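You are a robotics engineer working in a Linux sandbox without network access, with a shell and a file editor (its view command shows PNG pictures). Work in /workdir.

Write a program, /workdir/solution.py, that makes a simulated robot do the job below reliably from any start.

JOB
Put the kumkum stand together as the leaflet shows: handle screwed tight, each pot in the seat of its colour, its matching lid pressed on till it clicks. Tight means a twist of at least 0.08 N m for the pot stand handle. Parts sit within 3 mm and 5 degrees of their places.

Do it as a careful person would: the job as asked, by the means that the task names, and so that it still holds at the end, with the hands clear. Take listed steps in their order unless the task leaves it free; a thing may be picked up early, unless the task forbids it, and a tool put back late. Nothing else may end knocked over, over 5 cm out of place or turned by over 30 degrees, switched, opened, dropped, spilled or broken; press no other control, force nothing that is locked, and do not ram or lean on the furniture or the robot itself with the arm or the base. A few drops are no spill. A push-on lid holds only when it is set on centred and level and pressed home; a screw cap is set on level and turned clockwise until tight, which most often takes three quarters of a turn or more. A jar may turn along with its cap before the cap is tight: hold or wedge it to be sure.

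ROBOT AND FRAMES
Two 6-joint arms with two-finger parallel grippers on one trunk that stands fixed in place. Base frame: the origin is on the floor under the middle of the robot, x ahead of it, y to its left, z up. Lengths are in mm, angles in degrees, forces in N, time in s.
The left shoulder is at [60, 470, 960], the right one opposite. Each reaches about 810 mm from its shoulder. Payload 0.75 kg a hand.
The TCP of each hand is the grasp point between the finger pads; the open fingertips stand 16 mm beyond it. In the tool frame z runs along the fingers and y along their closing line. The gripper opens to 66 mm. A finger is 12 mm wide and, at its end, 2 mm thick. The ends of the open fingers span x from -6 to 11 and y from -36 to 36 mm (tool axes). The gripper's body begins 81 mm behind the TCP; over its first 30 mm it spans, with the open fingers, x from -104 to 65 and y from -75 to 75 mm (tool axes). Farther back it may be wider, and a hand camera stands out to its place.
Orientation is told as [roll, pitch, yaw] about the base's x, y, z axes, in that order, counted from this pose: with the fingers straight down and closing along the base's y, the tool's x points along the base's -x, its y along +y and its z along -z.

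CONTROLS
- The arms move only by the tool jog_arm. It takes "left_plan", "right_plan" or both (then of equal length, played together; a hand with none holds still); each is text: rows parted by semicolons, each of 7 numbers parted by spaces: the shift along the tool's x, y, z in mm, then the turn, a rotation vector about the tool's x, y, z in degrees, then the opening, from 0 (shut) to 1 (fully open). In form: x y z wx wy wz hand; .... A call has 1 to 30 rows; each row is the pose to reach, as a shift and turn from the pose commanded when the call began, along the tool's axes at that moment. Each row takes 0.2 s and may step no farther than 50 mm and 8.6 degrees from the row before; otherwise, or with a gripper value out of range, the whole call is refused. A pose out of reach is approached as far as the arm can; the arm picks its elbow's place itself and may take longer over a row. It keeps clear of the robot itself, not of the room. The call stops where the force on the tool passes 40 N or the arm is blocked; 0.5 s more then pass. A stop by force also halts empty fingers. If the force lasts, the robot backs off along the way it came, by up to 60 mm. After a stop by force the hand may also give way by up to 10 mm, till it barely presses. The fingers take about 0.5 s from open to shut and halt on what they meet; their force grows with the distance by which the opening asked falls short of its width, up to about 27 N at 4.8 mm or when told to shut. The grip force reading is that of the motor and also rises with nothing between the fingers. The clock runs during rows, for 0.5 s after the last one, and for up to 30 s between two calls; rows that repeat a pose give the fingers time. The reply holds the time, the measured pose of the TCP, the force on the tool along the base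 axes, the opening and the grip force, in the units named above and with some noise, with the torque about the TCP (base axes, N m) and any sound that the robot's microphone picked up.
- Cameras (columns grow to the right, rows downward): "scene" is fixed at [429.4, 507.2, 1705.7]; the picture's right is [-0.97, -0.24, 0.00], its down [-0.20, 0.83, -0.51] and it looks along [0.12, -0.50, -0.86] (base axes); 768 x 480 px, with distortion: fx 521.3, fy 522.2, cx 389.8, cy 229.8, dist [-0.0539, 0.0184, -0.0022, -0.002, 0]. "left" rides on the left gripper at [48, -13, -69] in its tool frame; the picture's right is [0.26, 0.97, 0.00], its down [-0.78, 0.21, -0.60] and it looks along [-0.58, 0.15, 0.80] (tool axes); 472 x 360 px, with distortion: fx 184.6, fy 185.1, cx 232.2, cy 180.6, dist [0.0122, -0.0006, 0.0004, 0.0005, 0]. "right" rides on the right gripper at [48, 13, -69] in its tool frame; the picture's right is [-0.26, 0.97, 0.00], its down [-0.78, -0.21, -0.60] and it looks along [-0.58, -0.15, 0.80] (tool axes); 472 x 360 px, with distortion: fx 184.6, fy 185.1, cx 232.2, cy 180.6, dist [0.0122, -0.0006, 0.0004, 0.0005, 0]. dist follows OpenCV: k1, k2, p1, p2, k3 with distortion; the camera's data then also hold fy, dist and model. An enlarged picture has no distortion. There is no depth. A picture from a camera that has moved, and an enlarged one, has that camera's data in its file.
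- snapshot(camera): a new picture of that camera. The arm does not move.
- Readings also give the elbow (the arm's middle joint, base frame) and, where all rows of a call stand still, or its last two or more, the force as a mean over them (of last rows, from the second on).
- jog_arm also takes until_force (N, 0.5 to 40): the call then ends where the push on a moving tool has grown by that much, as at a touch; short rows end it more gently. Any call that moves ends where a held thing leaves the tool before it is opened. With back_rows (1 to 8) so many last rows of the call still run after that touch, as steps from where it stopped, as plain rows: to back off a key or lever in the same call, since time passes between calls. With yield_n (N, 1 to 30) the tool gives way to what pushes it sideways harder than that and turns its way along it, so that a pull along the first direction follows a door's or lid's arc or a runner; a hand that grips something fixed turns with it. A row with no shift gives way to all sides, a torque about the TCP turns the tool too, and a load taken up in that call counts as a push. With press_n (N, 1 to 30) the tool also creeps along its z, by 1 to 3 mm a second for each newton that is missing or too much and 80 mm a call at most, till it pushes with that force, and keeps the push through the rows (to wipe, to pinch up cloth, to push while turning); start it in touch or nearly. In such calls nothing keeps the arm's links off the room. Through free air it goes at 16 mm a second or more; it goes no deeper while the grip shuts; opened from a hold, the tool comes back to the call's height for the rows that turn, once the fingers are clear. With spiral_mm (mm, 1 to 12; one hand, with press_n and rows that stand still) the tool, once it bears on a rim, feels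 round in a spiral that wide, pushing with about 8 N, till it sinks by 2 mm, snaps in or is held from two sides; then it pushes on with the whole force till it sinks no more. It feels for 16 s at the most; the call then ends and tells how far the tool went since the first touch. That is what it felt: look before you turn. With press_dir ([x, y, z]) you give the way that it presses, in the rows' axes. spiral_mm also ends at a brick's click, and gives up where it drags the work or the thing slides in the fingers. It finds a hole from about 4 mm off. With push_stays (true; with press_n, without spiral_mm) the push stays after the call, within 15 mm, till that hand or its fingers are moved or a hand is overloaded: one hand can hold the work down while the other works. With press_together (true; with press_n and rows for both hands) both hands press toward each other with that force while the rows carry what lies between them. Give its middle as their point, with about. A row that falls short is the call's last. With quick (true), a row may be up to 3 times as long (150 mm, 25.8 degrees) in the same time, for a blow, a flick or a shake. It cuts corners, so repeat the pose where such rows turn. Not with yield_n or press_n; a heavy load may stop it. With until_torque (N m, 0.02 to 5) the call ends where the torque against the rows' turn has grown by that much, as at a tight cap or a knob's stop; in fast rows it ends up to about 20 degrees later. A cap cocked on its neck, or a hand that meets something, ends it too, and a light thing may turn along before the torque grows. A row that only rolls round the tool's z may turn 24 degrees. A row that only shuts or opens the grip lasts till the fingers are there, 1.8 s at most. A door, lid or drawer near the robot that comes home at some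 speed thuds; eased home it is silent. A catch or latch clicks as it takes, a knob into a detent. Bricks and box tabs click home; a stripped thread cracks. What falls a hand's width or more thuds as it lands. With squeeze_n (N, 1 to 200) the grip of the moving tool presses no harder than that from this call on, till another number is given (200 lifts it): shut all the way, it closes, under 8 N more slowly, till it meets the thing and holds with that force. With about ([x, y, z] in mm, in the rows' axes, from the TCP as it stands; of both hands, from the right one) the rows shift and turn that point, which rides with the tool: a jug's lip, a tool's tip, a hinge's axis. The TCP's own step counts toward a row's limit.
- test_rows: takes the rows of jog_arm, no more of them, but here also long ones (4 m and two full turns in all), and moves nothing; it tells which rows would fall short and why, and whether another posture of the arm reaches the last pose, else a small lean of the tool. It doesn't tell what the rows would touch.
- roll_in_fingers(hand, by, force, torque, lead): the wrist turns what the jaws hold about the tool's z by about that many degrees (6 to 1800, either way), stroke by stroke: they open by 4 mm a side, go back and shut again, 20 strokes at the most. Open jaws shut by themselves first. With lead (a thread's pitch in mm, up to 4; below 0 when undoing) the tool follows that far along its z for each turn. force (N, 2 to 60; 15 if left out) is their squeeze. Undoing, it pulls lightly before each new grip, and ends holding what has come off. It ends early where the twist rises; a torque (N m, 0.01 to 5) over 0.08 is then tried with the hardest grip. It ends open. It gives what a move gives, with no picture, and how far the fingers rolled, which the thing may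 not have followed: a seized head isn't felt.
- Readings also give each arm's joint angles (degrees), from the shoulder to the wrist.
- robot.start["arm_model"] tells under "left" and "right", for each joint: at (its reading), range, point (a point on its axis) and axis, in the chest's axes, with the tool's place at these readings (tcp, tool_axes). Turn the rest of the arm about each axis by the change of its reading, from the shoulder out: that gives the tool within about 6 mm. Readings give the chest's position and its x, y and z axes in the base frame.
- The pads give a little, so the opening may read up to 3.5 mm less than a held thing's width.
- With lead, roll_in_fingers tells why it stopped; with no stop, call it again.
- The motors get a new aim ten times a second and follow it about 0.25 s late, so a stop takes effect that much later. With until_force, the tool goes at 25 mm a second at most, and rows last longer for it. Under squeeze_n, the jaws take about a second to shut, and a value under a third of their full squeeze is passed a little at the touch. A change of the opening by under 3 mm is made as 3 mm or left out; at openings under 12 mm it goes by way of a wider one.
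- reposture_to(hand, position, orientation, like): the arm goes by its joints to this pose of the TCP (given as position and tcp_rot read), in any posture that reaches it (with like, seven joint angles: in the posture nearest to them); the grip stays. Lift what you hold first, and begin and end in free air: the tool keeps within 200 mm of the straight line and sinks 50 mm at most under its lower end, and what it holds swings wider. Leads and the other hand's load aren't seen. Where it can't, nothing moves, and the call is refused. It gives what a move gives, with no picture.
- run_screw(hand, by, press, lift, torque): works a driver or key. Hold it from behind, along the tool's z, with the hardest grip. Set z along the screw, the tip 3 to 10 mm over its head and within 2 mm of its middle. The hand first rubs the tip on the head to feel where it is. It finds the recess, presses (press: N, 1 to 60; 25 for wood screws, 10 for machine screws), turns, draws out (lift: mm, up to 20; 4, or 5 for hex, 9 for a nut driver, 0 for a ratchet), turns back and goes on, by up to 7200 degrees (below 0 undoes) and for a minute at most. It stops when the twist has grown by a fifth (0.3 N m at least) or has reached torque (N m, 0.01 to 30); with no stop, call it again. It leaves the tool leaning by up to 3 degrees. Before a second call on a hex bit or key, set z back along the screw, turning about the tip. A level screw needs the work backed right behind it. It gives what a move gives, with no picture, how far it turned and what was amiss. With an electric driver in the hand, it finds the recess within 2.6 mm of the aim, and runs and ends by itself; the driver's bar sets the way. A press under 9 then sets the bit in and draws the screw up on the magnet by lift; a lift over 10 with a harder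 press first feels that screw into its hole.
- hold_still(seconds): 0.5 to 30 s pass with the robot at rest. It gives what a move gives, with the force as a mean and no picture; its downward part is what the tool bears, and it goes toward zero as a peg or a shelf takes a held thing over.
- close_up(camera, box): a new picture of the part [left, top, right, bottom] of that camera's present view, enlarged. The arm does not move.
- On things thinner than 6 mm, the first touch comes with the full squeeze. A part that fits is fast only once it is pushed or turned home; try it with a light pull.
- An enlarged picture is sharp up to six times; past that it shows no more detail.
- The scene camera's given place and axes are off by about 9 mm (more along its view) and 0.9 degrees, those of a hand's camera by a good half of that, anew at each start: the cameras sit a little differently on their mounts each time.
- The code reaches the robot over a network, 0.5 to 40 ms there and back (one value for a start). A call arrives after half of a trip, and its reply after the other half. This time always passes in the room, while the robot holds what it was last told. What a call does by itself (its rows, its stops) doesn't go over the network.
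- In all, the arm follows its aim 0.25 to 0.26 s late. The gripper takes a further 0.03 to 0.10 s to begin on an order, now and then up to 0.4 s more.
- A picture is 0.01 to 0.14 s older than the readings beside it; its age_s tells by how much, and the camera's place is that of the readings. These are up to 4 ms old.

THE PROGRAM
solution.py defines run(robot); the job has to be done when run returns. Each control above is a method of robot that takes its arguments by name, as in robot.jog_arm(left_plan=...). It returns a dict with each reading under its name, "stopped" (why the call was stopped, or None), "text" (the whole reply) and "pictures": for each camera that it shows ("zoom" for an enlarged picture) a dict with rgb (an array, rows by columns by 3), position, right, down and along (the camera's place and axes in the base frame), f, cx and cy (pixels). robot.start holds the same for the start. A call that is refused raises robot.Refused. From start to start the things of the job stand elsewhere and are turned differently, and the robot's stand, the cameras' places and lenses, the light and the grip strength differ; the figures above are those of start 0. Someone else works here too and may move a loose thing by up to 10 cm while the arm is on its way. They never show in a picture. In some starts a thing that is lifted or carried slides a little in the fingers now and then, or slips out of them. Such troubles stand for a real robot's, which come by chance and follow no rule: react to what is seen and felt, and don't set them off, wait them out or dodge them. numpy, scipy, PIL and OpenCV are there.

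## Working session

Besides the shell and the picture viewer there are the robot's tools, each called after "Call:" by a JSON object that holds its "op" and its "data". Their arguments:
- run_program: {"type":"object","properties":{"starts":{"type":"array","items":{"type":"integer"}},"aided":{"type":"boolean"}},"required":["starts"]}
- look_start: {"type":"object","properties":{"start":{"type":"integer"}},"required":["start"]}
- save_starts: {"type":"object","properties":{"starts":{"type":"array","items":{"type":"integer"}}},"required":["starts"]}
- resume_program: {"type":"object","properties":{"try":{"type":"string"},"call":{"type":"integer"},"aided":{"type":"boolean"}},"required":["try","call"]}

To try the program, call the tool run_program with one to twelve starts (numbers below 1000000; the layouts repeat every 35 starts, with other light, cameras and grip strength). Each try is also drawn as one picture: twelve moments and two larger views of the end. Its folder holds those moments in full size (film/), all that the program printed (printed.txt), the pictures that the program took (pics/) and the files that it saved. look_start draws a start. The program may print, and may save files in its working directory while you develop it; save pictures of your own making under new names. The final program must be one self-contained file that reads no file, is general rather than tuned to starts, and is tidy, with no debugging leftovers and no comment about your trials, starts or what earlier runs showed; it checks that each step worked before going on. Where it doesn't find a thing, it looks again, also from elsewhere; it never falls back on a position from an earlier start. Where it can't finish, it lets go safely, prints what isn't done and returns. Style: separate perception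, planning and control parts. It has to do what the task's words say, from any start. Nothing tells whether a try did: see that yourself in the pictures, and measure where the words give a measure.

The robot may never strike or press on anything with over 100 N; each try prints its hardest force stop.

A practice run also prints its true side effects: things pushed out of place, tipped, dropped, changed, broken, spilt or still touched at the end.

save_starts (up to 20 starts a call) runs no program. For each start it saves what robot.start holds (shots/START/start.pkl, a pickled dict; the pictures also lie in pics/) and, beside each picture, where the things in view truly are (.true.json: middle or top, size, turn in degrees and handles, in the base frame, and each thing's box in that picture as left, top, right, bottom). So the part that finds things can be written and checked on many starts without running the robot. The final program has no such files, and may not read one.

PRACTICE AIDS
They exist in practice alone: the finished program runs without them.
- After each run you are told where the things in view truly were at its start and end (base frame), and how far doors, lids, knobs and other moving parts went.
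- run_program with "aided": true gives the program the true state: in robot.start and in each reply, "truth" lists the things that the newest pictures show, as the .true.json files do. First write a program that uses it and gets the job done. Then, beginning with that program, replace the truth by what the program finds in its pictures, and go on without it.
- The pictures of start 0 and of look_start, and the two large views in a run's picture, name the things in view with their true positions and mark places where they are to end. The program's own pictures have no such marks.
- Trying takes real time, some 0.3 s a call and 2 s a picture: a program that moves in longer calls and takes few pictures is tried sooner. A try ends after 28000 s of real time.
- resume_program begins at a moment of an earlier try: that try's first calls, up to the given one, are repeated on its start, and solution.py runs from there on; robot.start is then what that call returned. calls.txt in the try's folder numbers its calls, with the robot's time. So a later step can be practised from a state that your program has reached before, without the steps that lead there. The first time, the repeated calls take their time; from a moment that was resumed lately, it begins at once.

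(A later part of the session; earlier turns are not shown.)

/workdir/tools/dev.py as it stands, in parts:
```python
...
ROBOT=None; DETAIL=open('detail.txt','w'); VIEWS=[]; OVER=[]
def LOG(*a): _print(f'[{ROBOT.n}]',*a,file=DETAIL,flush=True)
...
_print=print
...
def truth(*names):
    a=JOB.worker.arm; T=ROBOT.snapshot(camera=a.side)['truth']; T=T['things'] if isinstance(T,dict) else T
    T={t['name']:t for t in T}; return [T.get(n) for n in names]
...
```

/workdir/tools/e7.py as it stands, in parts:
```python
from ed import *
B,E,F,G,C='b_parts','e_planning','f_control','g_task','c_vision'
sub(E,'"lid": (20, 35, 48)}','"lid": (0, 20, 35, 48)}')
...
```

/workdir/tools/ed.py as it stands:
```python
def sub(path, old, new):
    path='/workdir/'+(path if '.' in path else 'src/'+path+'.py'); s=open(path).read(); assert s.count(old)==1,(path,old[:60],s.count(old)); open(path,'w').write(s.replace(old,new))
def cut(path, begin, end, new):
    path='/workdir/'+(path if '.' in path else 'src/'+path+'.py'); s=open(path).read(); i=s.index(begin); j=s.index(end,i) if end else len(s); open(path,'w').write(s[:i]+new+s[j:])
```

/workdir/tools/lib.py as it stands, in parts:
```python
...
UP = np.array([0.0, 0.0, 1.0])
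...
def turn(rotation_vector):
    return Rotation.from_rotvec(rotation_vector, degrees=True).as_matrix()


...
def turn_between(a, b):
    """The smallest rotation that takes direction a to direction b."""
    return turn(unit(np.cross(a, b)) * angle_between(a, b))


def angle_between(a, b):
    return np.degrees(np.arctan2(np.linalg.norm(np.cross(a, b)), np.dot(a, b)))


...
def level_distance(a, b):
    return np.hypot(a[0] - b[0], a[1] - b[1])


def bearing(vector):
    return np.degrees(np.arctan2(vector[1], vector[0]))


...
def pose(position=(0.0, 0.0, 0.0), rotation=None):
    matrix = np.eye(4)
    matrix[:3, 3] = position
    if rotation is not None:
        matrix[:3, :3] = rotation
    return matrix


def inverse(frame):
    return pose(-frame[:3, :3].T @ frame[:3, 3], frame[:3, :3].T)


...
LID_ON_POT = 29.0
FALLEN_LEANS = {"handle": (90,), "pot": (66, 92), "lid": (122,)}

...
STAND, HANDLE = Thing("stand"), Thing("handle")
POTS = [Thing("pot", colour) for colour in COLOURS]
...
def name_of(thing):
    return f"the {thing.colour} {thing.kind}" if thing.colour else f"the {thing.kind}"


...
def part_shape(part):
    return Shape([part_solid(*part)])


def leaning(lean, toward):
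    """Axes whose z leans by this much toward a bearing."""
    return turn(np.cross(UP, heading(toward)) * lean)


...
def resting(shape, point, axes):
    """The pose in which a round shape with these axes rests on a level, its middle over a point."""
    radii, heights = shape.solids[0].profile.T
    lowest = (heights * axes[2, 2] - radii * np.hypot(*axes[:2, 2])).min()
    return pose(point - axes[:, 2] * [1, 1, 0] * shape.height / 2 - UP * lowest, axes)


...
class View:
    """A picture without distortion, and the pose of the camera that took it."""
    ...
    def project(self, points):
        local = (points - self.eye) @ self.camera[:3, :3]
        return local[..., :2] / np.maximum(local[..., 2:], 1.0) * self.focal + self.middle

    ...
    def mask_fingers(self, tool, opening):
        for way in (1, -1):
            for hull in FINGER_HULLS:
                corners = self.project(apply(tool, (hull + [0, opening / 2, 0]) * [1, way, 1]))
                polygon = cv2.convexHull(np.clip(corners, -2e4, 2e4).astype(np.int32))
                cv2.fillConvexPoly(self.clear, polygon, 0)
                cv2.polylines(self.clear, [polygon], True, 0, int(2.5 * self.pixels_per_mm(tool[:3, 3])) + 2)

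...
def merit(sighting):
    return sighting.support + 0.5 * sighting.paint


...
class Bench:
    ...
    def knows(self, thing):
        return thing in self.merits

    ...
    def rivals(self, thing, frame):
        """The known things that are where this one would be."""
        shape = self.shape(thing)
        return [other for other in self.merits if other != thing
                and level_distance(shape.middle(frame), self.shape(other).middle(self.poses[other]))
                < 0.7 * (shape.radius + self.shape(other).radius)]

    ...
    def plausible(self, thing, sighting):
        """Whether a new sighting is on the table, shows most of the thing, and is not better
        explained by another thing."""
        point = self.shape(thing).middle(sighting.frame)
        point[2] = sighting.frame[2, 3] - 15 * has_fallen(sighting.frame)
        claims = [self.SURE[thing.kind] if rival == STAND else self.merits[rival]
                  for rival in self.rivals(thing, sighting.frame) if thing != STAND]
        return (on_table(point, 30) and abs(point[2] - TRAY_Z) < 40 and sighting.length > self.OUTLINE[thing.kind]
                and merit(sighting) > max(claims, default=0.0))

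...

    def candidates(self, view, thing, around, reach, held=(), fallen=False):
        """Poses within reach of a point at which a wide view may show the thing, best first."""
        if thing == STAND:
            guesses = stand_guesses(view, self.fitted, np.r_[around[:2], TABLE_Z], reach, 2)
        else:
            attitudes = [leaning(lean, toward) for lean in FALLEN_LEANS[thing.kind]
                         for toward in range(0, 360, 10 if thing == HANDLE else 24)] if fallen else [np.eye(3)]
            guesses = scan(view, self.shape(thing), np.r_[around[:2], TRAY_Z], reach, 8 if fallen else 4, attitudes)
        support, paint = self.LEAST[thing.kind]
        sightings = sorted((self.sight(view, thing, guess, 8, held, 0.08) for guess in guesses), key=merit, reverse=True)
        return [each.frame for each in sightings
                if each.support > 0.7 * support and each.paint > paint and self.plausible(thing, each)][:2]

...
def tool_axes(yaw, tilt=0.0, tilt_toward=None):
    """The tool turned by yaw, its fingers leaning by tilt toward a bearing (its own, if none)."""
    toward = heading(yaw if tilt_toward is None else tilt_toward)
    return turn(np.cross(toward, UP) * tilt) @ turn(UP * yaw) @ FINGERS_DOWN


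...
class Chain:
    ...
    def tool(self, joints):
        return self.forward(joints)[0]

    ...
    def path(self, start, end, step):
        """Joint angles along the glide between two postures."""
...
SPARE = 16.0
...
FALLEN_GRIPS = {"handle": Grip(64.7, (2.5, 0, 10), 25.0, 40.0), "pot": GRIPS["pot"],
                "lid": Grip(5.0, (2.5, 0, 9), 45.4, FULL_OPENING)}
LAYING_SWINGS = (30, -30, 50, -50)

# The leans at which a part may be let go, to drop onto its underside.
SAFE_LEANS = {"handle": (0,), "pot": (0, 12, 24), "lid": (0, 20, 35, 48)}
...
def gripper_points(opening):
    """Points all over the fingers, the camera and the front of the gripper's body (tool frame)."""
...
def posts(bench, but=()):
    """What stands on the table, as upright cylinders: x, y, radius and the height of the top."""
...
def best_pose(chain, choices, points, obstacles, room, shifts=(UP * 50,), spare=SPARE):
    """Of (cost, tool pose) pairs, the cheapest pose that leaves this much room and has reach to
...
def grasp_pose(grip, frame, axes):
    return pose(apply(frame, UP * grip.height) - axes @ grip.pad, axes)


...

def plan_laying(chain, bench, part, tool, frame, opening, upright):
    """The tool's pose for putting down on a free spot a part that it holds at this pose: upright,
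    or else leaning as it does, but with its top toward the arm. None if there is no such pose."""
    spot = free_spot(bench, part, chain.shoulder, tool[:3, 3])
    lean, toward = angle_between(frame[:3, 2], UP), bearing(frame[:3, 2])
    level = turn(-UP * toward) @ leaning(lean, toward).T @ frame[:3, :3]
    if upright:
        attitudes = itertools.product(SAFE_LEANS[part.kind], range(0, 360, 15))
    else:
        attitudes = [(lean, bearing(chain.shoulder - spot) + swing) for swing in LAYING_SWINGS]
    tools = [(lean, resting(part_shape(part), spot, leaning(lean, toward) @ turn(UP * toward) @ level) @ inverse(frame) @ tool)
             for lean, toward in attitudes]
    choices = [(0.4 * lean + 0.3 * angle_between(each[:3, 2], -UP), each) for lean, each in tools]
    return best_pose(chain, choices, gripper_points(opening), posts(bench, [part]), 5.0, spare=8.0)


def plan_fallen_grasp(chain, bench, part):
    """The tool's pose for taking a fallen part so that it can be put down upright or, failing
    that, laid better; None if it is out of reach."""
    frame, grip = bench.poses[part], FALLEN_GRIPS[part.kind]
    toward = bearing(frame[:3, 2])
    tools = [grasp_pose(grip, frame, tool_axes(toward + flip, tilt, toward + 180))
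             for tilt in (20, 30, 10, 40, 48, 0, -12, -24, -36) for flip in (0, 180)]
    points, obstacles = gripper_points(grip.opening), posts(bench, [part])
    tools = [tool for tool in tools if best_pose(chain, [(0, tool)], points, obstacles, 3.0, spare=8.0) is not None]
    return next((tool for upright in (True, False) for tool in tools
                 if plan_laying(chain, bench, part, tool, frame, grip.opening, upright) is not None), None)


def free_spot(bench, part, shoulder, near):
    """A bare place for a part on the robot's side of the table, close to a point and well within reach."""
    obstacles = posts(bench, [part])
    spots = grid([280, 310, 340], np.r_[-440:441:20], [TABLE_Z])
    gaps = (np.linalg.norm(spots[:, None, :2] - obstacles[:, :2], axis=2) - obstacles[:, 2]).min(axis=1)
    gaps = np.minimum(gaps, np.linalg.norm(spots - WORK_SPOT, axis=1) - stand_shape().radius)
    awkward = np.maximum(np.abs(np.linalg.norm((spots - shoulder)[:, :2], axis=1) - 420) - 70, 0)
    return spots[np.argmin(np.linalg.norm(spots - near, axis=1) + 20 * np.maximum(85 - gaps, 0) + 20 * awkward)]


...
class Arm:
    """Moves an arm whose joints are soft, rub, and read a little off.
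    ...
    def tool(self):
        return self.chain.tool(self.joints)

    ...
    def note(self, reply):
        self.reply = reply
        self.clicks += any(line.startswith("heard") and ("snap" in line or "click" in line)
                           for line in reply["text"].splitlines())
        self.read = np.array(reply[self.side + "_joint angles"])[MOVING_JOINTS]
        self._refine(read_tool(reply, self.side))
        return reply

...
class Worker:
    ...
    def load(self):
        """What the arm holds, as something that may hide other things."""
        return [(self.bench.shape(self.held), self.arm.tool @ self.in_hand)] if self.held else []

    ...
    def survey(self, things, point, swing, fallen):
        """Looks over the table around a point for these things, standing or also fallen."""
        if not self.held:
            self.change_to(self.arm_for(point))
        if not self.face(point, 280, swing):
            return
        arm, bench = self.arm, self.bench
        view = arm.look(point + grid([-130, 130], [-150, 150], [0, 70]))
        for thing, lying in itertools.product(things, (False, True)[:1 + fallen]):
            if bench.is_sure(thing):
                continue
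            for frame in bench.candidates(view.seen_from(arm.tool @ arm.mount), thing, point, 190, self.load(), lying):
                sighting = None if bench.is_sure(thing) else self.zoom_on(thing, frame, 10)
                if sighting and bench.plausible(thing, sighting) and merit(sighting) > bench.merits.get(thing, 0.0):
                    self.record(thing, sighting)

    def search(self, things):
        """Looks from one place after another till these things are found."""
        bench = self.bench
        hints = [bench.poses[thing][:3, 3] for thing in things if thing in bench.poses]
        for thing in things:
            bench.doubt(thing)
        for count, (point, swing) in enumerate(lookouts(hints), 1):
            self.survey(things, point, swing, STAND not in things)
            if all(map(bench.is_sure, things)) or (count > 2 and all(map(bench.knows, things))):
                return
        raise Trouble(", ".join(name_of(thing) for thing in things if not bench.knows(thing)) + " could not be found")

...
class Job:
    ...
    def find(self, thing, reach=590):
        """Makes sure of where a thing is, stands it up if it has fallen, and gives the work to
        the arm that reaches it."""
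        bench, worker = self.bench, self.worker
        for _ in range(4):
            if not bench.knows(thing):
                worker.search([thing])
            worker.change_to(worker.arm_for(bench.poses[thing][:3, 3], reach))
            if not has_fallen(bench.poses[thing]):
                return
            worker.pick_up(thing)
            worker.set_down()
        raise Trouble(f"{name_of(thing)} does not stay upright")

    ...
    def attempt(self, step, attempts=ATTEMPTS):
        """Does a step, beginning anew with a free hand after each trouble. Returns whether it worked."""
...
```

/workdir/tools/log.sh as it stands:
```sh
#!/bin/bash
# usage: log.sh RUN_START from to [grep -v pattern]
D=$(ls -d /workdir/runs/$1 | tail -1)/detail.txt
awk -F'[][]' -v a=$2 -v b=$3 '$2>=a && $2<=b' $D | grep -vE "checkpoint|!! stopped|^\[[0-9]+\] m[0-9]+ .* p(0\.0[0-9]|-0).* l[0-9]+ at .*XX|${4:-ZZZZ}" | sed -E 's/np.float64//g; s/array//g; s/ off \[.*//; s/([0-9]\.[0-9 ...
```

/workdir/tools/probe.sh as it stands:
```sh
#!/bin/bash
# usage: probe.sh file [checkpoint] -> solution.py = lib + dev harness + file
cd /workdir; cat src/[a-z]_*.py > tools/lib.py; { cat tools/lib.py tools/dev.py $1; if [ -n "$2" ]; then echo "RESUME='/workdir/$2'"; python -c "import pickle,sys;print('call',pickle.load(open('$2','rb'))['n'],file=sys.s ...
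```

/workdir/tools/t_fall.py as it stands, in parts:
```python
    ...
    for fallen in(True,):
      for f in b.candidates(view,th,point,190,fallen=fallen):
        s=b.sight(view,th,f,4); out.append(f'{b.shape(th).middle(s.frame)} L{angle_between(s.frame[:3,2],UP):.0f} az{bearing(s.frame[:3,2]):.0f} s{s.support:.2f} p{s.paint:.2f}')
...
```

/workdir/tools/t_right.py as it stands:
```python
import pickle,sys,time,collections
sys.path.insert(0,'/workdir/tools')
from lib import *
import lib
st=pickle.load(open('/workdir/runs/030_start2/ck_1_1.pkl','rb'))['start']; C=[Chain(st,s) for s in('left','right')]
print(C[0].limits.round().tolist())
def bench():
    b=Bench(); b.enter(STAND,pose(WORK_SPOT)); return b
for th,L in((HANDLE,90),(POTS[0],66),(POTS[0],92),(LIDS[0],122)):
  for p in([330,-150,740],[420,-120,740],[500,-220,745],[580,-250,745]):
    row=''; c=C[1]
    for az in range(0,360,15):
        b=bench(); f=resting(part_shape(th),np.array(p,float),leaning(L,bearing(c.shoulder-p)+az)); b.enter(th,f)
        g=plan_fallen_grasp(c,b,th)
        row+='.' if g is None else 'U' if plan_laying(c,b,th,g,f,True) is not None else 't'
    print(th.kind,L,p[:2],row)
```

View /workdir/view/a.png

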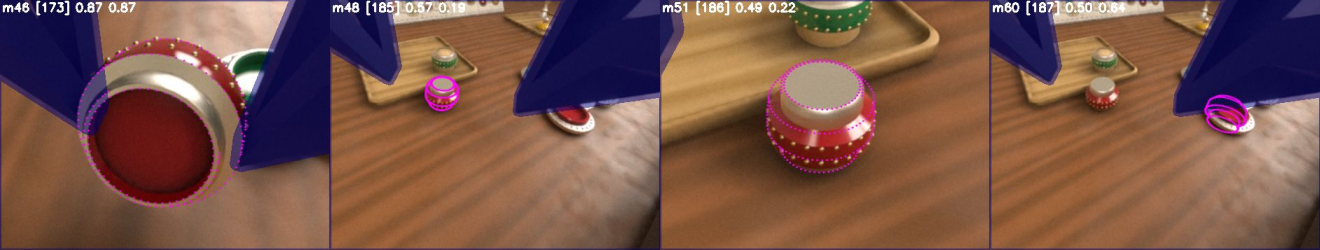

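```bash
cd /workdir/tools && cat > e8.py <<'EOF'
from ed import *
B,E,F,G,C='b_parts','e_planning','f_control','g_task','c_vision'
sub(B,'"pot": (66, 92), ','"pot": (66, 92, 127, 180), ')
sub(C,'''                         for toward in range(0, 360, 10 if thing == HANDLE else 24)] if fallen else [np.eye(3)]
''','''                         for toward in range(0, 360 if lean < 180 else 1, 10 if thing == HANDLE else 24)]
            attitudes = attitudes if fallen else [np.eye(3)]
''')
sub(G,'thing, point, 190, self.load(), lying):','thing, point, self.load(), lying):')
sub(C,'def candidates(self, view, thing, around, reach, held=(), fallen=False):\n        """Poses within reach of a point at which a wide view may show the thing, best first."""\n',
 'def candidates(self, view, thing, around, held=(), fallen=False):\n        """Poses around a point at which a wide view may show the thing, best first."""\n        reach = 155 if fallen else 190\n')
sub(G,'''                if sighting and bench.plausible(thing, sighting) and merit(sighting) > bench.merits.get(thing, 0.0):
''','''                least = bench.SURE[thing.kind] if lying else bench.merits.get(thing, 0.0)
                if sighting and bench.plausible(thing, sighting) and merit(sighting) > least:
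''')
sub(G,'''            if all(map(bench.is_sure, things)) or (count > 2 and all(map(bench.knows, things))):
''','''            if all(map(bench.is_sure if count < (3 if STAND in things else 7) else bench.knows, things)):
''')
sub(C,'''        claims = [self.SURE[thing.kind] if rival == STAND else self.merits[rival]
                  for rival in self.rivals(thing, sighting.frame) if thing != STAND]
''','''        claims = [self.merits[rival] for rival in self.rivals(thing, sighting.frame) if STAND not in (thing, rival)]
        if thing != STAND and self.knows(STAND) and level_distance(point, self.poses[STAND][:3, 3]) < 115:
            claims.append(self.SURE[thing.kind])
''')
cut(E,'def plan_laying(','def free_spot','''def plan_laying(chain, bench, part, tool, frame, opening, upright):
    """The tool's pose for putting down on a free spot a part that it holds at this pose: upright,
    or else lying better than it did: less overturned, or with its top toward the arm. None if
    there is no such pose."""
    spot = free_spot(bench, part, chain.shoulder, tool[:3, 3])
    leans = SAFE_LEANS[part.kind] if upright else FALLEN_LEANS[part.kind][:2]
    choices = []
    for lean, toward in itertools.product(leans, bearing(tool[:3, 1]) + np.array([90, -90])):
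        axes = turn_between(frame[:3, 2], leaning(lean, toward)[:, 2]) @ frame[:3, :3]
        any_way = upright or lean < angle_between(frame[:3, 2], UP) - 20
        for swing in range(0, 360, 15) if any_way else (30, -30, 50, -50):
            laid = resting(part_shape(part), spot, turn(UP * (bearing(chain.shoulder - spot) + swing - toward)) @ axes)
            goal = laid @ inverse(frame) @ tool
            tilt = angle_between(goal[:3, 2], -UP)
            choices += [(0.4 * lean + 0.3 * tilt, goal)] * int(tilt < 75)
    return best_pose(chain, choices, gripper_points(opening), posts(bench, [part]), 5.0, spare=SPARE / 2)


def plan_fallen_grasp(chain, bench, part):
    """The tool's pose for taking a fallen part so that it can be put down upright or, failing
    that, laid better; None if it is out of reach."""
    frame, grip = bench.poses[part], FALLEN_GRIPS[part.kind]
    towards = [bearing(frame[:3, 2])] if frame[2, 2] > -0.9 else range(0, 360, 30)
    tools = [grasp_pose(grip, frame, tool_axes(toward + flip, tilt, toward + 180))
             for tilt in (20, 30, 10, 40, 48, 0, -12, -24, -36) for toward in towards for flip in (0, 180)]
    points, obstacles = gripper_points(grip.opening), posts(bench, [part])
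    tools = [tool for tool in tools if best_pose(chain, [(0, tool)], points, obstacles, 3.0, spare=SPARE / 2) is not None]
    return next((tool for upright in (True, False) for tool in tools
                 if plan_laying(chain, bench, part, tool, frame, grip.opening, upright) is not None), None)


''')
sub(E,'LAYING_SWINGS = (30, -30, 50, -50)\n','')
sub(G,'''        for _ in range(4):
            if not bench.knows(thing):''','''        for _ in range(5):
            if not bench.knows(thing):''')
EOF
python e8.py; cd ..; tools/probe.sh tools/none.py; sed -i 's/point,190,fallen/point,fallen/' tools/t_fall.py; sed -i 's/plan_laying(c,b,th,g,f,True)/plan_laying(c,b,th,g,f,66,True)/; s/(POTS\[0\],66),(POTS\[0\],92)/(POTS[0],92),(POTS[0],127),(POTS[0],180)/; s/range(0,360,15)/range(0,360,30 if L<180 else 360)/; s/^print(C.*//' tools/t_right.py; time python tools/t_right.py | awk '{printf "%s %s %s | ", $1,$2,$NF} NR%4==0{print ""}'; python tools/t_fall.py 043_start11 pot red 185 191 1 | cut -c1-150
cat >> tools/dev.py <<'EOF'
_jog=Arm.jog
def jog_(s,rows,**k):
    w0=s.width; r=_jog(s,rows,**k)
    if JOB.worker.held and s.opening==0 and abs(s.width-w0)>0.45: LOG('  width',w0,s.width)
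    return r
Arm.jog=jog_
EOF
```

```text
handle 90 tUUUUUUUUUUt | handle 90 tUUUUUtUUUUU | handle 90 tUUUUtttUUUU | handle 90 UUUUtttttUUU | 
pot 92 tUUUUUUUUUUU | pot 92 tUUUUUUUUUUU | pot 92 tUUUUUUUUUUU | pot 92 UUUUtttttUUU | 
pot 127 tttttttttttt | pot 127 tttttttttttt | pot 127 ttUUtttttUUt | pot 127 ttUtttttttUt | 
pot 180 U | pot 180 U | pot 180 U | pot 180 U | 
lid 122 tUUUUUUUUUUU | lid 122 tUUUUtttUUUU | lid 122 tUUUUtttUUUU | lid 122 tUUUtttttUUU | 
185 [484. 135.] 22s [402. 204. 758.] L178 az5 s0.66 p0.37 | [403. 204. 758.] L92 az140 s0.53 p0.30
186 [483. 136.] 15s [402. 204. 758.] L177 az-126 s0.68 p0.65 | [403. 204. 758.] L94 az144 s0.47 p0.38
187 [483. 136.] 0s 
190 [492. 216.] 24s [395. 205. 744.] L177 az1 s0.71 p0.37 | [394. 206. 744.] L96 az-145 s0.52 p0.30
191 [492. 216.] 15s [391. 205. 747.] L177 az-131 s0.72 p0.76 | [387. 205. 751.] L67 az146 s0.38 p0.31
real	0m32.034s
user	0m32.088s
sys	0m0.076s
```

```bash
cd /workdir/tools && cat > e9.py <<'EOF'
from ed import *
sub('e_planning','''        axes = turn_between(frame[:3, 2], leaning(lean, toward)[:, 2]) @ frame[:3, :3]
''','''        if angle_between(frame[:3, 2], leaning(lean, toward)[:, 2]) > 125:
            continue
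        axes = turn_between(frame[:3, 2], leaning(lean, toward)[:, 2]) @ frame[:3, :3]
''')
EOF
python e9.py; cd ..; cat > tools/p11.py <<'EOF'
def probe(j):
    w=j.worker; a=w.arm; a.note(ROBOT.r.start); a.aim=a.read+a.lags.mean(0); ROBOT.n=181; part=POTS[0]
    w.bench.poses[part]=pose([352,180,740])
    j.attempt(lambda:j.find(part),3); F=j.bench.poses.get(part); _print(ROBOT.n,name_of(part),F is not None and (F[:3,3],round(angle_between(F[:3,2],UP))))
    _print([(t['centre'],t['tilt']) for t in truth('red powder pot') if t])
EOF
tools/probe.sh tools/p11.py runs/043_start11/ck_drop_pot_red.pkl; python tools/t_right.py | grep "pot 180" | tr '\n' ' '
```

```text
pot 180 [330, -150] t pot 180 [420, -120] t pot 180 [500, -220] t pot 180 [580, -250] t call 150
```

Call:
{"op": "resume_program", "data": {"try": "043_start11", "call": 181, "aided": true}}

```text
start 11: the program ran to its end; ended at 1809 s after 311 calls; force stops 0; side effects: none; picture: runs/044_start11/film.png
truly, at the start (base frame, mm): three-seat pot stand middle [528.0, -17.0, 754.0], turned -86.0 degrees; red powder pot middle [481.0, 243.0, 762.0], turned -93.0 degrees; yellow powder pot middle [559.0, 238.0, 762.0], turned -93.0 degrees; green powder pot middle [476.0, 153.0, 762.0], turned -93.0 degrees; pot stand handle middle [579.0, -307.0, 791.0], turned -96.0 degrees; red pot lid middle [502.0, -299.0, 763.0], turned -96.0 degrees; yellow pot lid middle [511.0, -209.0, 763.0], turned -96.0 degrees; green pot lid middle [589.0, -218.0, 763.0], turned -96.0 degrees; pot lid tray middle [544.0, -258.0, 748.0], turned -96.0 degrees; powder pot tray middle [517.0, 195.0, 746.0], turned -93.0 degrees
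truly, at the end (base frame, mm): three-seat pot stand middle [324.0, 17.0, 754.0], turned -87.0 degrees; red powder pot middle [299.0, 176.0, 757.0], turned -131.0 degrees; yellow powder pot middle [559.0, 238.0, 762.0], turned -93.0 degrees; green powder pot middle [476.0, 153.0, 762.0], turned -93.0 degrees; pot stand handle middle [579.0, -307.0, 791.0], turned -96.0 degrees; red pot lid middle [502.0, -299.0, 763.0], turned -96.0 degrees; yellow pot lid middle [511.0, -209.0, 763.0], turned -96.0 degrees; green pot lid middle [369.0, -144.0, 758.0], turned 79.0 degrees; pot lid tray middle [544.0, -258.0, 748.0], turned -96.0 degrees; powder pot tray middle [517.0, 195.0, 746.0], turned -93.0 degrees
[305] Trouble: the red pot is out of reach
[318] Trouble: the red pot is out of reach
491 the red pot (array([301.4, 167.7, 734.8]), 3)
[([299.0, 176.0, 757.0], 0)]
[492] real 1799
```

```bash
cd /workdir; W=110 tools/log.sh 044_start11 181 500 "settle|grip [0-9]|\] m[0-9]+ |route|lower|park|> take|let_go" | awk '/survey/{n++; next} {if(n)print "  ("n" surveys)"; n=0; print}' | cut -c1-120 | head -50
```

```text
[181] > search ['red pot']
  (30 surveys)
[305] record the red pot 1.06 [284. 124.1 766.2] 176
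[305] > pick_up the red pot
[305] grasp False
[305] ## Trouble: the red pot is out of reach
[305] > free_hand 
[309] > search ['red pot']
  (1 surveys)
[313] record the red pot 0.94 [296.1 121.1 776.5] 175
[313] > pick_up the red pot
[313] grasp (([295.6, 113.6, 763.6]), 36, ([63.6, 54. , 69. , -15.2, 90.1, -22. ]))
[318] record the red pot 1.21 [287.8 120.7 766. ] 176
[318] grasp False
[318] ## Trouble: the red pot is out of reach
[318] > free_hand 
[322] > search ['red pot']
  (17 surveys)
[395] record the red pot 1.01 [303.4 118.1 778.7] 174
[395] > pick_up the red pot
[395] grasp (([303.3, 111. , 766.5]), 30, ([62.1, 50.5, 73. , -13.7, 83.8, -23.2]))
[399] record the red pot 1.23 [288.5 120.3 769.2] 175
[399] grasp (([288.6, 113.2, 757. ]), 30, ([63.4, 50.1, 75.9, -13.1, 81.5, -21.5]))
[401] record the red pot 1.31 [288.6 122.3 768.2] 175
[408] > set_down 
[422] > search ['red pot']
  (1 surveys)
[429] record the red pot 1.16 [300.5 184.8 764. ] 96
[429] > pick_up the red pot
[429] grasp (([280.6, 187.9, 772.1]), 20, ([60.6, 20.7, 129.3, -43. , 23.1, 90.4]))
[433] record the red pot 1.25 [295.2 190.5 760.1] 91
[433] grasp (([276.8, 193.4, 768.5]), 10, ([56. , 21.4, 125.9, -16.2, 26.8, 61. ]))
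[435] record the red pot 1.27 [298.3 190.8 761.1] 94
[441] > set_down 
[455] > search ['red pot']
  (1 surveys)
[461] record the red pot 1.24 [292.4 162.8 755.6] 10
[461] > pick_up the red pot
[461] grasp (([283.2, 175.3, 771.9]), 0, ([52.9, 25.3, 115.9, 0. , 38.8, -0.6]))
[465] record the red pot 1.27 [290.6 165.3 753.3] 10
[465] grasp (([281.3, 177.8, 769.6]), 0, ([52.8, 25.3, 116.7, 0. , 38.1, -0.6]))
[467] record the red pot 1.28 [291.5 166.8 753.6] 11
[473] > set_down 
[486] > search ['red pot']
  (1 surveys)
[491] record the red pot 0.99 [301.4 167.7 734.8] -3
[492] ## real 1799
```

```bash
cd /workdir && python - <<'EOF'
import pickle,numpy as np,cv2,sys
sys.path.insert(0,'tools')
from lib import *
V=pickle.load(open('runs/044_start11/views.pkl','rb')); ims=[]
for v in V[:12]:
    if v['pic']['f']<400:
        view=View(v['pic'],v['tool']@v['mount']); view.mask_fingers(v['tool'],v['width']); im=view.rgb[:,:,::-1].copy(); im[view.clear==0]//=2
        u=view.project(np.array([[288,121,755.]]))[0]; cv2.circle(im,(int(u[0]),int(u[1])),25,(255,0,255),1); im=np.ascontiguousarray(im[::-1,::-1]); cv2.putText(im,str(v['n']),(3,20),0,.7,(255,255,255),2); ims.append(cv2.resize(im,None,fx=.7,fy=.7))
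cv2.imwrite('view/a.png',np.hstack(ims[:4]))
EOF
```

```text
(no output)
```

View /workdir/view/a.png

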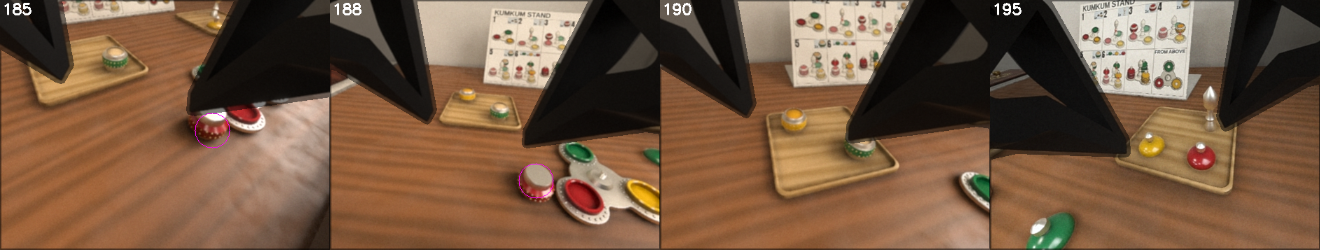

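```bash
cd /workdir; wc -l src/*.py; cat src/a_geometry.py src/b_parts.py
```

```text
   86 src/a_geometry.py
  235 src/b_parts.py
  444 src/c_vision.py
  110 src/d_kinematics.py
  285 src/e_planning.py
  211 src/f_control.py
  503 src/g_task.py
 1874 total
import copy
import functools
import heapq
import itertools
import re
from collections import namedtuple

import cv2
import numpy as np
from scipy.spatial.transform import Rotation

# ----------------------------------------------------------------------------------------
# Geometry (mm and degrees; a pose is a 4 x 4 matrix)
# ----------------------------------------------------------------------------------------

UP = np.array([0.0, 0.0, 1.0])


def unit(vector):
    return vector / max(np.linalg.norm(vector), 1e-9)


def turn(rotation_vector):
    return Rotation.from_rotvec(rotation_vector, degrees=True).as_matrix()


def turn_vector(matrix):
    return Rotation.from_matrix(matrix[:3, :3]).as_rotvec(degrees=True)


def turn_between(a, b):
    """The smallest rotation that takes direction a to direction b."""
    return turn(unit(np.cross(a, b)) * angle_between(a, b))


def angle_between(a, b):
    return np.degrees(np.arctan2(np.linalg.norm(np.cross(a, b)), np.dot(a, b)))


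def wrap(angle, period=360.0):
    return (angle + period / 2) % period - period / 2


def level_distance(a, b):
    return np.hypot(a[0] - b[0], a[1] - b[1])


def bearing(vector):
    return np.degrees(np.arctan2(vector[1], vector[0]))


def heading(angle):
    return np.array([np.cos(np.radians(angle)), np.sin(np.radians(angle)), 0.0])


def pose(position=(0.0, 0.0, 0.0), rotation=None):
    matrix = np.eye(4)
    matrix[:3, 3] = position
    if rotation is not None:
        matrix[:3, :3] = rotation
    return matrix


def inverse(frame):
    return pose(-frame[:3, :3].T @ frame[:3, 3], frame[:3, :3].T)


def apply(frame, points):
    return np.asarray(points, float) @ frame[:3, :3].T + frame[:3, 3]


def shifted(frame, shift):
    return pose(frame[:3, 3] + shift, frame[:3, :3])


def turned_about(frame, point, rotation):
    return pose(point + rotation @ (frame[:3, 3] - point), rotation @ frame[:3, :3])


def pose_error(frame, goal):
    """The shift and the turn that take a frame to its goal."""
    return np.r_[goal[:3, 3] - frame[:3, 3], turn_vector(goal[:3, :3] @ frame[:3, :3].T)]


def nudged(frame, change):
    return pose(frame[:3, 3] + change[:3], turn(change[3:]) @ frame[:3, :3])


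# ----------------------------------------------------------------------------------------
# Perception: the parts' shapes (origin in the middle of the underside, z up)
# ----------------------------------------------------------------------------------------

TABLE_Z = 740.0
TRAY_Z = 745.0
COLOURS = ("red", "yellow", "green")
SEAT_BEARING = {"green": 0.0, "red": 120.0, "yellow": 240.0}
SEAT_CIRCLE = 53.0
SEAT_FLOOR = 11.0
SEAT_TOP = 18.4
BOSS_TOP = 16.7
STUD_TOP = 27.7
POT_TOP = 34.6
LID_ON_POT = 29.0
FALLEN_LEANS = {"handle": (90,), "pot": (66, 92, 127, 180), "lid": (122,)}

Thing = namedtuple("Thing", "kind colour", defaults=[None])
STAND, HANDLE = Thing("stand"), Thing("handle")
POTS = [Thing("pot", colour) for colour in COLOURS]
LIDS = [Thing("lid", colour) for colour in reversed(COLOURS)]
PARTS = [HANDLE, *POTS, *LIDS]


def name_of(thing):
    return f"the {thing.colour} {thing.kind}" if thing.colour else f"the {thing.kind}"


def on_table(point, margin=0.0):
    """Whether a point lies over the part of the table that the arms can work on."""
    return 215 - margin < point[0] < 730 + margin and abs(point[1]) < 500 + margin


class Lathe:
    """A turned solid. The profile of (radius, height) runs from the axis below to the axis
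    above; creases are the corners that show as a line, painted the stretches that are coloured
    and tinted those whose colour says nothing."""

    CELLS_PER_MM = 4

    def __init__(self, profile, creases=(), painted=(), tinted=(), colour=None, at=(0, 0, 0)):
        self.profile = np.array(profile, float)
        self.creases, self.painted, self.tinted = creases, painted, tinted
        self.colour = colour
        self.at = np.array(at, float)
        steps = np.diff(self.profile, axis=0)
        self.lengths = np.linalg.norm(steps, axis=1)
        self.slopes = steps / self.lengths[:, None]
        self.normals = self.slopes[:, ::-1] * [1, -1]
        self.radius = self.profile[:, 0].max()
        self.low, self.high = self.profile[:, 1].min(), self.profile[:, 1].max()
        self.section = self._section()

    def _section(self):
        """The solid's cross-section as a raster, shrunk a little."""
        corners = np.round((self.profile - [0, self.low]) * self.CELLS_PER_MM).astype(np.int32) + [0, 2]
        raster = np.zeros((corners[:, 1].max() + 3, corners[:, 0].max() + 3), np.uint8)
        cv2.fillPoly(raster, [corners], 1)
        return cv2.erode(raster, np.ones((3, 3), np.uint8)) > 0

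    def contains(self, points):
        local = points - self.at
        column = np.round(np.hypot(local[..., 0], local[..., 1]) * self.CELLS_PER_MM).astype(int)
        row = np.round((local[..., 2] - self.low) * self.CELLS_PER_MM).astype(int) + 2
        rows, columns = self.section.shape
        return self.section[np.clip(row, 0, rows - 1), np.minimum(column, columns - 1)]

    def hides(self, points, eye):
        """Which points have this solid between themselves and the eye."""
        rays = eye - points
        rays /= np.linalg.norm(rays, axis=1)[:, None]
        offsets = self.at + UP * (self.low + self.high) / 2 - points
        nearest = np.sum(offsets * rays, axis=1)
        reach = np.hypot(self.radius, (self.high - self.low) / 2)
        half_chord = np.sqrt(np.maximum(reach ** 2 - np.sum(offsets ** 2, axis=1) + nearest ** 2, 0))
        begin, end = np.maximum(nearest - half_chord, 0.6), nearest + half_chord
        near = end > begin
        along = begin[near, None] + (end - begin)[near, None] * np.linspace(0, 1, int(2 * reach))
        hidden = np.zeros(len(points), bool)
        hidden[near] = self.contains(points[near, None] + along[..., None] * rays[near, None]).any(axis=1)
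        return hidden

    def outline(self, eye, spacing):
        """Points and tangents of the creases and the silhouette, as seen from the eye."""
        local = eye - self.at
        distance, side = max(np.hypot(local[0], local[1]), 1e-6), np.arctan2(local[1], local[0])
        rows = []
        for i in range(1, len(self.profile) - 1):
            radius, height = self.profile[i]
            angles = np.linspace(0, 2 * np.pi, max(6, int(2 * np.pi * radius / spacing)), endpoint=False)
            below, above = (n[0] * (distance * np.cos(angles - side) - radius) + n[1] * (local[2] - height) > 0
                            for n in self.normals[i - 1:i + 1])
            convex = self.normals[i - 1] @ self.slopes[i] < 0
            shown = ((below ^ above) & convex) | (below & above & (i in self.creases))
            rows += [(radius, height, angle, 0, 1, 0) for angle in angles[shown]]
        for start, slope, normal, length in zip(self.profile, self.slopes, self.normals, self.lengths):
            count = round(length / spacing) if normal[0] > 1e-3 else 0
            for k in range(count):
                radius, height = start + slope * length * (k + 0.5) / count
                cosine = (radius - normal[1] * (local[2] - height) / normal[0]) / distance
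                if abs(cosine) < 1:
                    rows += [(radius, height, side + way * np.arccos(cosine), slope[0], 0, slope[1])
                             for way in (1, -1)]
        radius, height, angle, outward, around, upward = np.array(rows).reshape(-1, 6).T
        cos, sin = np.cos(angle), np.sin(angle)
        return (np.c_[radius * cos, radius * sin, height] + self.at,
                np.c_[outward * cos - around * sin, outward * sin + around * cos, upward])

    def skin(self, eye, spacing):
        """Points of the surface that faces the eye, and each one's colour (-1 for bare metal)."""
        rows = []
        for i, (start, slope, normal, length) in enumerate(zip(self.profile, self.slopes, self.normals, self.lengths)):
            colour = COLOURS.index(self.colour) if i in self.painted else -1
            count = 0 if i in self.tinted else round(length / spacing)
            for k in range(count):
                radius, height = start + slope * length * (k + 0.5) / count
                for angle in np.linspace(0, 2 * np.pi, max(1, int(2 * np.pi * radius / spacing)), endpoint=False):
                    rows.append((radius, height, angle + k, normal[0], normal[1], colour))
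        radius, height, angle, outward, upward, colour = np.array(rows).reshape(-1, 6).T
        points = np.c_[radius * np.cos(angle), radius * np.sin(angle), height] + self.at
        rays = (eye - points) / np.linalg.norm(eye - points, axis=1)[:, None]
        facing = np.sum(rays * np.c_[outward * np.cos(angle), outward * np.sin(angle), upward], axis=1) > 0.3
        return points[facing], colour[facing].astype(int)


class Shape:
    """Solids that move as one; the plates among them are fused into one flat piece."""

    def __init__(self, solids, plates=()):
        self.plates = list(plates)
        self.solids = list(solids) + self.plates
        self.is_round = not plates
        self.radius = max(np.hypot(*s.at[:2]) + s.radius for s in self.solids)
        self.height = max(s.at[2] + s.high for s in self.solids)

    def middle(self, frame):
        return apply(frame, UP * self.height / 2)

    def hides(self, points, eye):
        hidden = np.zeros(len(points), bool)
        for solid in self.solids:
            hidden[~hidden] = solid.hides(points[~hidden], eye)
        return hidden

    def outline(self, eye, spacing):
        pieces = []
        for solid in self.solids:
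            points, tangents = solid.outline(eye, spacing)
            free = np.ones(len(points), bool)
            for other in self.plates if solid in self.plates else ():
                if other is not solid:
                    free &= np.hypot(*(points - other.at)[:, :2].T) > other.radius + 2
            pieces.append((points[free], tangents[free]))
        return self._in_sight(pieces, eye)

    def skin(self, eye, spacing):
        return self._in_sight([solid.skin(eye, spacing) for solid in self.solids], eye)

    def _in_sight(self, pieces, eye):
        points, extras = (np.concatenate(column) for column in zip(*pieces))
        seen = ~self.hides(points, eye)
        return points[seen], extras[seen]


def seat_middle(colour):
    return heading(SEAT_BEARING[colour]) * SEAT_CIRCLE


def place_of(kind, colour=None):
    """Where a part belongs, in the stand's frame."""
    if kind == "handle":
        return UP * BOSS_TOP
    return seat_middle(colour) + UP * (SEAT_FLOOR + (LID_ON_POT if kind == "lid" else 0.0))


def part_solid(kind, colour=None, at=(0, 0, 0)):
    if kind == "handle":
        return Lathe([(0, 0), (12.4, 0), (12.4, 4.6), (5.7, 20.8), (9, 26.2), (5.5, 32.1), (5.5, 45.5),
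                      (12.5, 55.2), (12.5, 74.2), (1, 92.1), (0, 92.1)], creases=(4,), at=at)
    if kind == "pot":
        powder = (11,) if colour != "green" else ()
        return Lathe([(0, 0), (16.9, 0), (17.7, 0.8), (17.7, 10.6), (23.35, 13.65), (23.25, 19.6), (22.5, 27.6),
                      (17.25, 29.5), (17.25, POT_TOP), (16.05, POT_TOP), (16.05, 31), (15, 31), (0, 31)],
                     creases=(2, 3, 4, 6, 9), painted=(3, 4, 5) + powder, tinted=(7, 9), colour=colour, at=at)
    return Lathe([(0, 2.85), (22.7, 2.85), (22.1, 7), (20.4, 10.4), (17.05, 13.8), (13.85, 15.5), (4.5, 19.8),
                  (4.5, 22.4), (7, 22.9), (7, 30.9), (2.9, 35), (0, 35)],
                 creases=(9,), painted=(1, 2, 3, 4, 5), tinted=(6, 8), colour=colour, at=at)


def seat_solid(colour, at=(0, 0, 0)):
    return Lathe([(0, 10.5), (22.3, 10.5), (22.3, 17.7), (21.6, SEAT_TOP), (19.05, SEAT_TOP), (18.35, 17.7),
                  (18.35, SEAT_FLOOR), (0, SEAT_FLOOR)], creases=(5,), painted=(1, 3, 5, 6), colour=colour, at=at)


@functools.cache
def part_shape(part):
    return Shape([part_solid(*part)])


def leaning(lean, toward):
    """Axes whose z leans by this much toward a bearing."""
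    return turn(np.cross(UP, heading(toward)) * lean)


def has_fallen(frame):
    return angle_between(frame[:3, 2], UP) > 45


def resting(shape, point, axes):
    """The pose in which a round shape with these axes rests on a level, its middle over a point."""
    radii, heights = shape.solids[0].profile.T
    lowest = (heights * axes[2, 2] - radii * np.hypot(*axes[:2, 2])).min()
    return pose(point - axes[:, 2] * [1, 1, 0] * shape.height / 2 - UP * lowest, axes)


@functools.cache
def seat_shape(colour, fitted):
    """One seat with what is in it, about its own axis."""
    return Shape([seat_solid(colour)] + [part_solid(*part, place_of(*part) - seat_middle(colour))
                                         for part in fitted if part[1] == colour])


@functools.cache
def stand_shape(fitted=()):
    """The stand with the parts (kind, colour) that are on it."""
    def plate(radius, at):
        return Lathe([(0, 5.4), (radius, 5.4), (radius, 10), (radius - 0.5, 10.5), (0, 10.5)], creases=(2,), at=at)

    solids = [Lathe([(0, 10.5), (16.9, 10.5), (13.45, BOSS_TOP), (3.9, BOSS_TOP), (3.9, STUD_TOP - 1),
                     (2.9, STUD_TOP), (0, STUD_TOP)], creases=(1, 2))]
    solids += [seat_solid(colour, seat_middle(colour)) for colour in COLOURS]
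    solids += [part_solid(*part, place_of(*part)) for part in fitted]
    return Shape(solids, [plate(39.85, (0, 0, 0))] + [plate(30.85, seat_middle(colour)) for colour in COLOURS])
```

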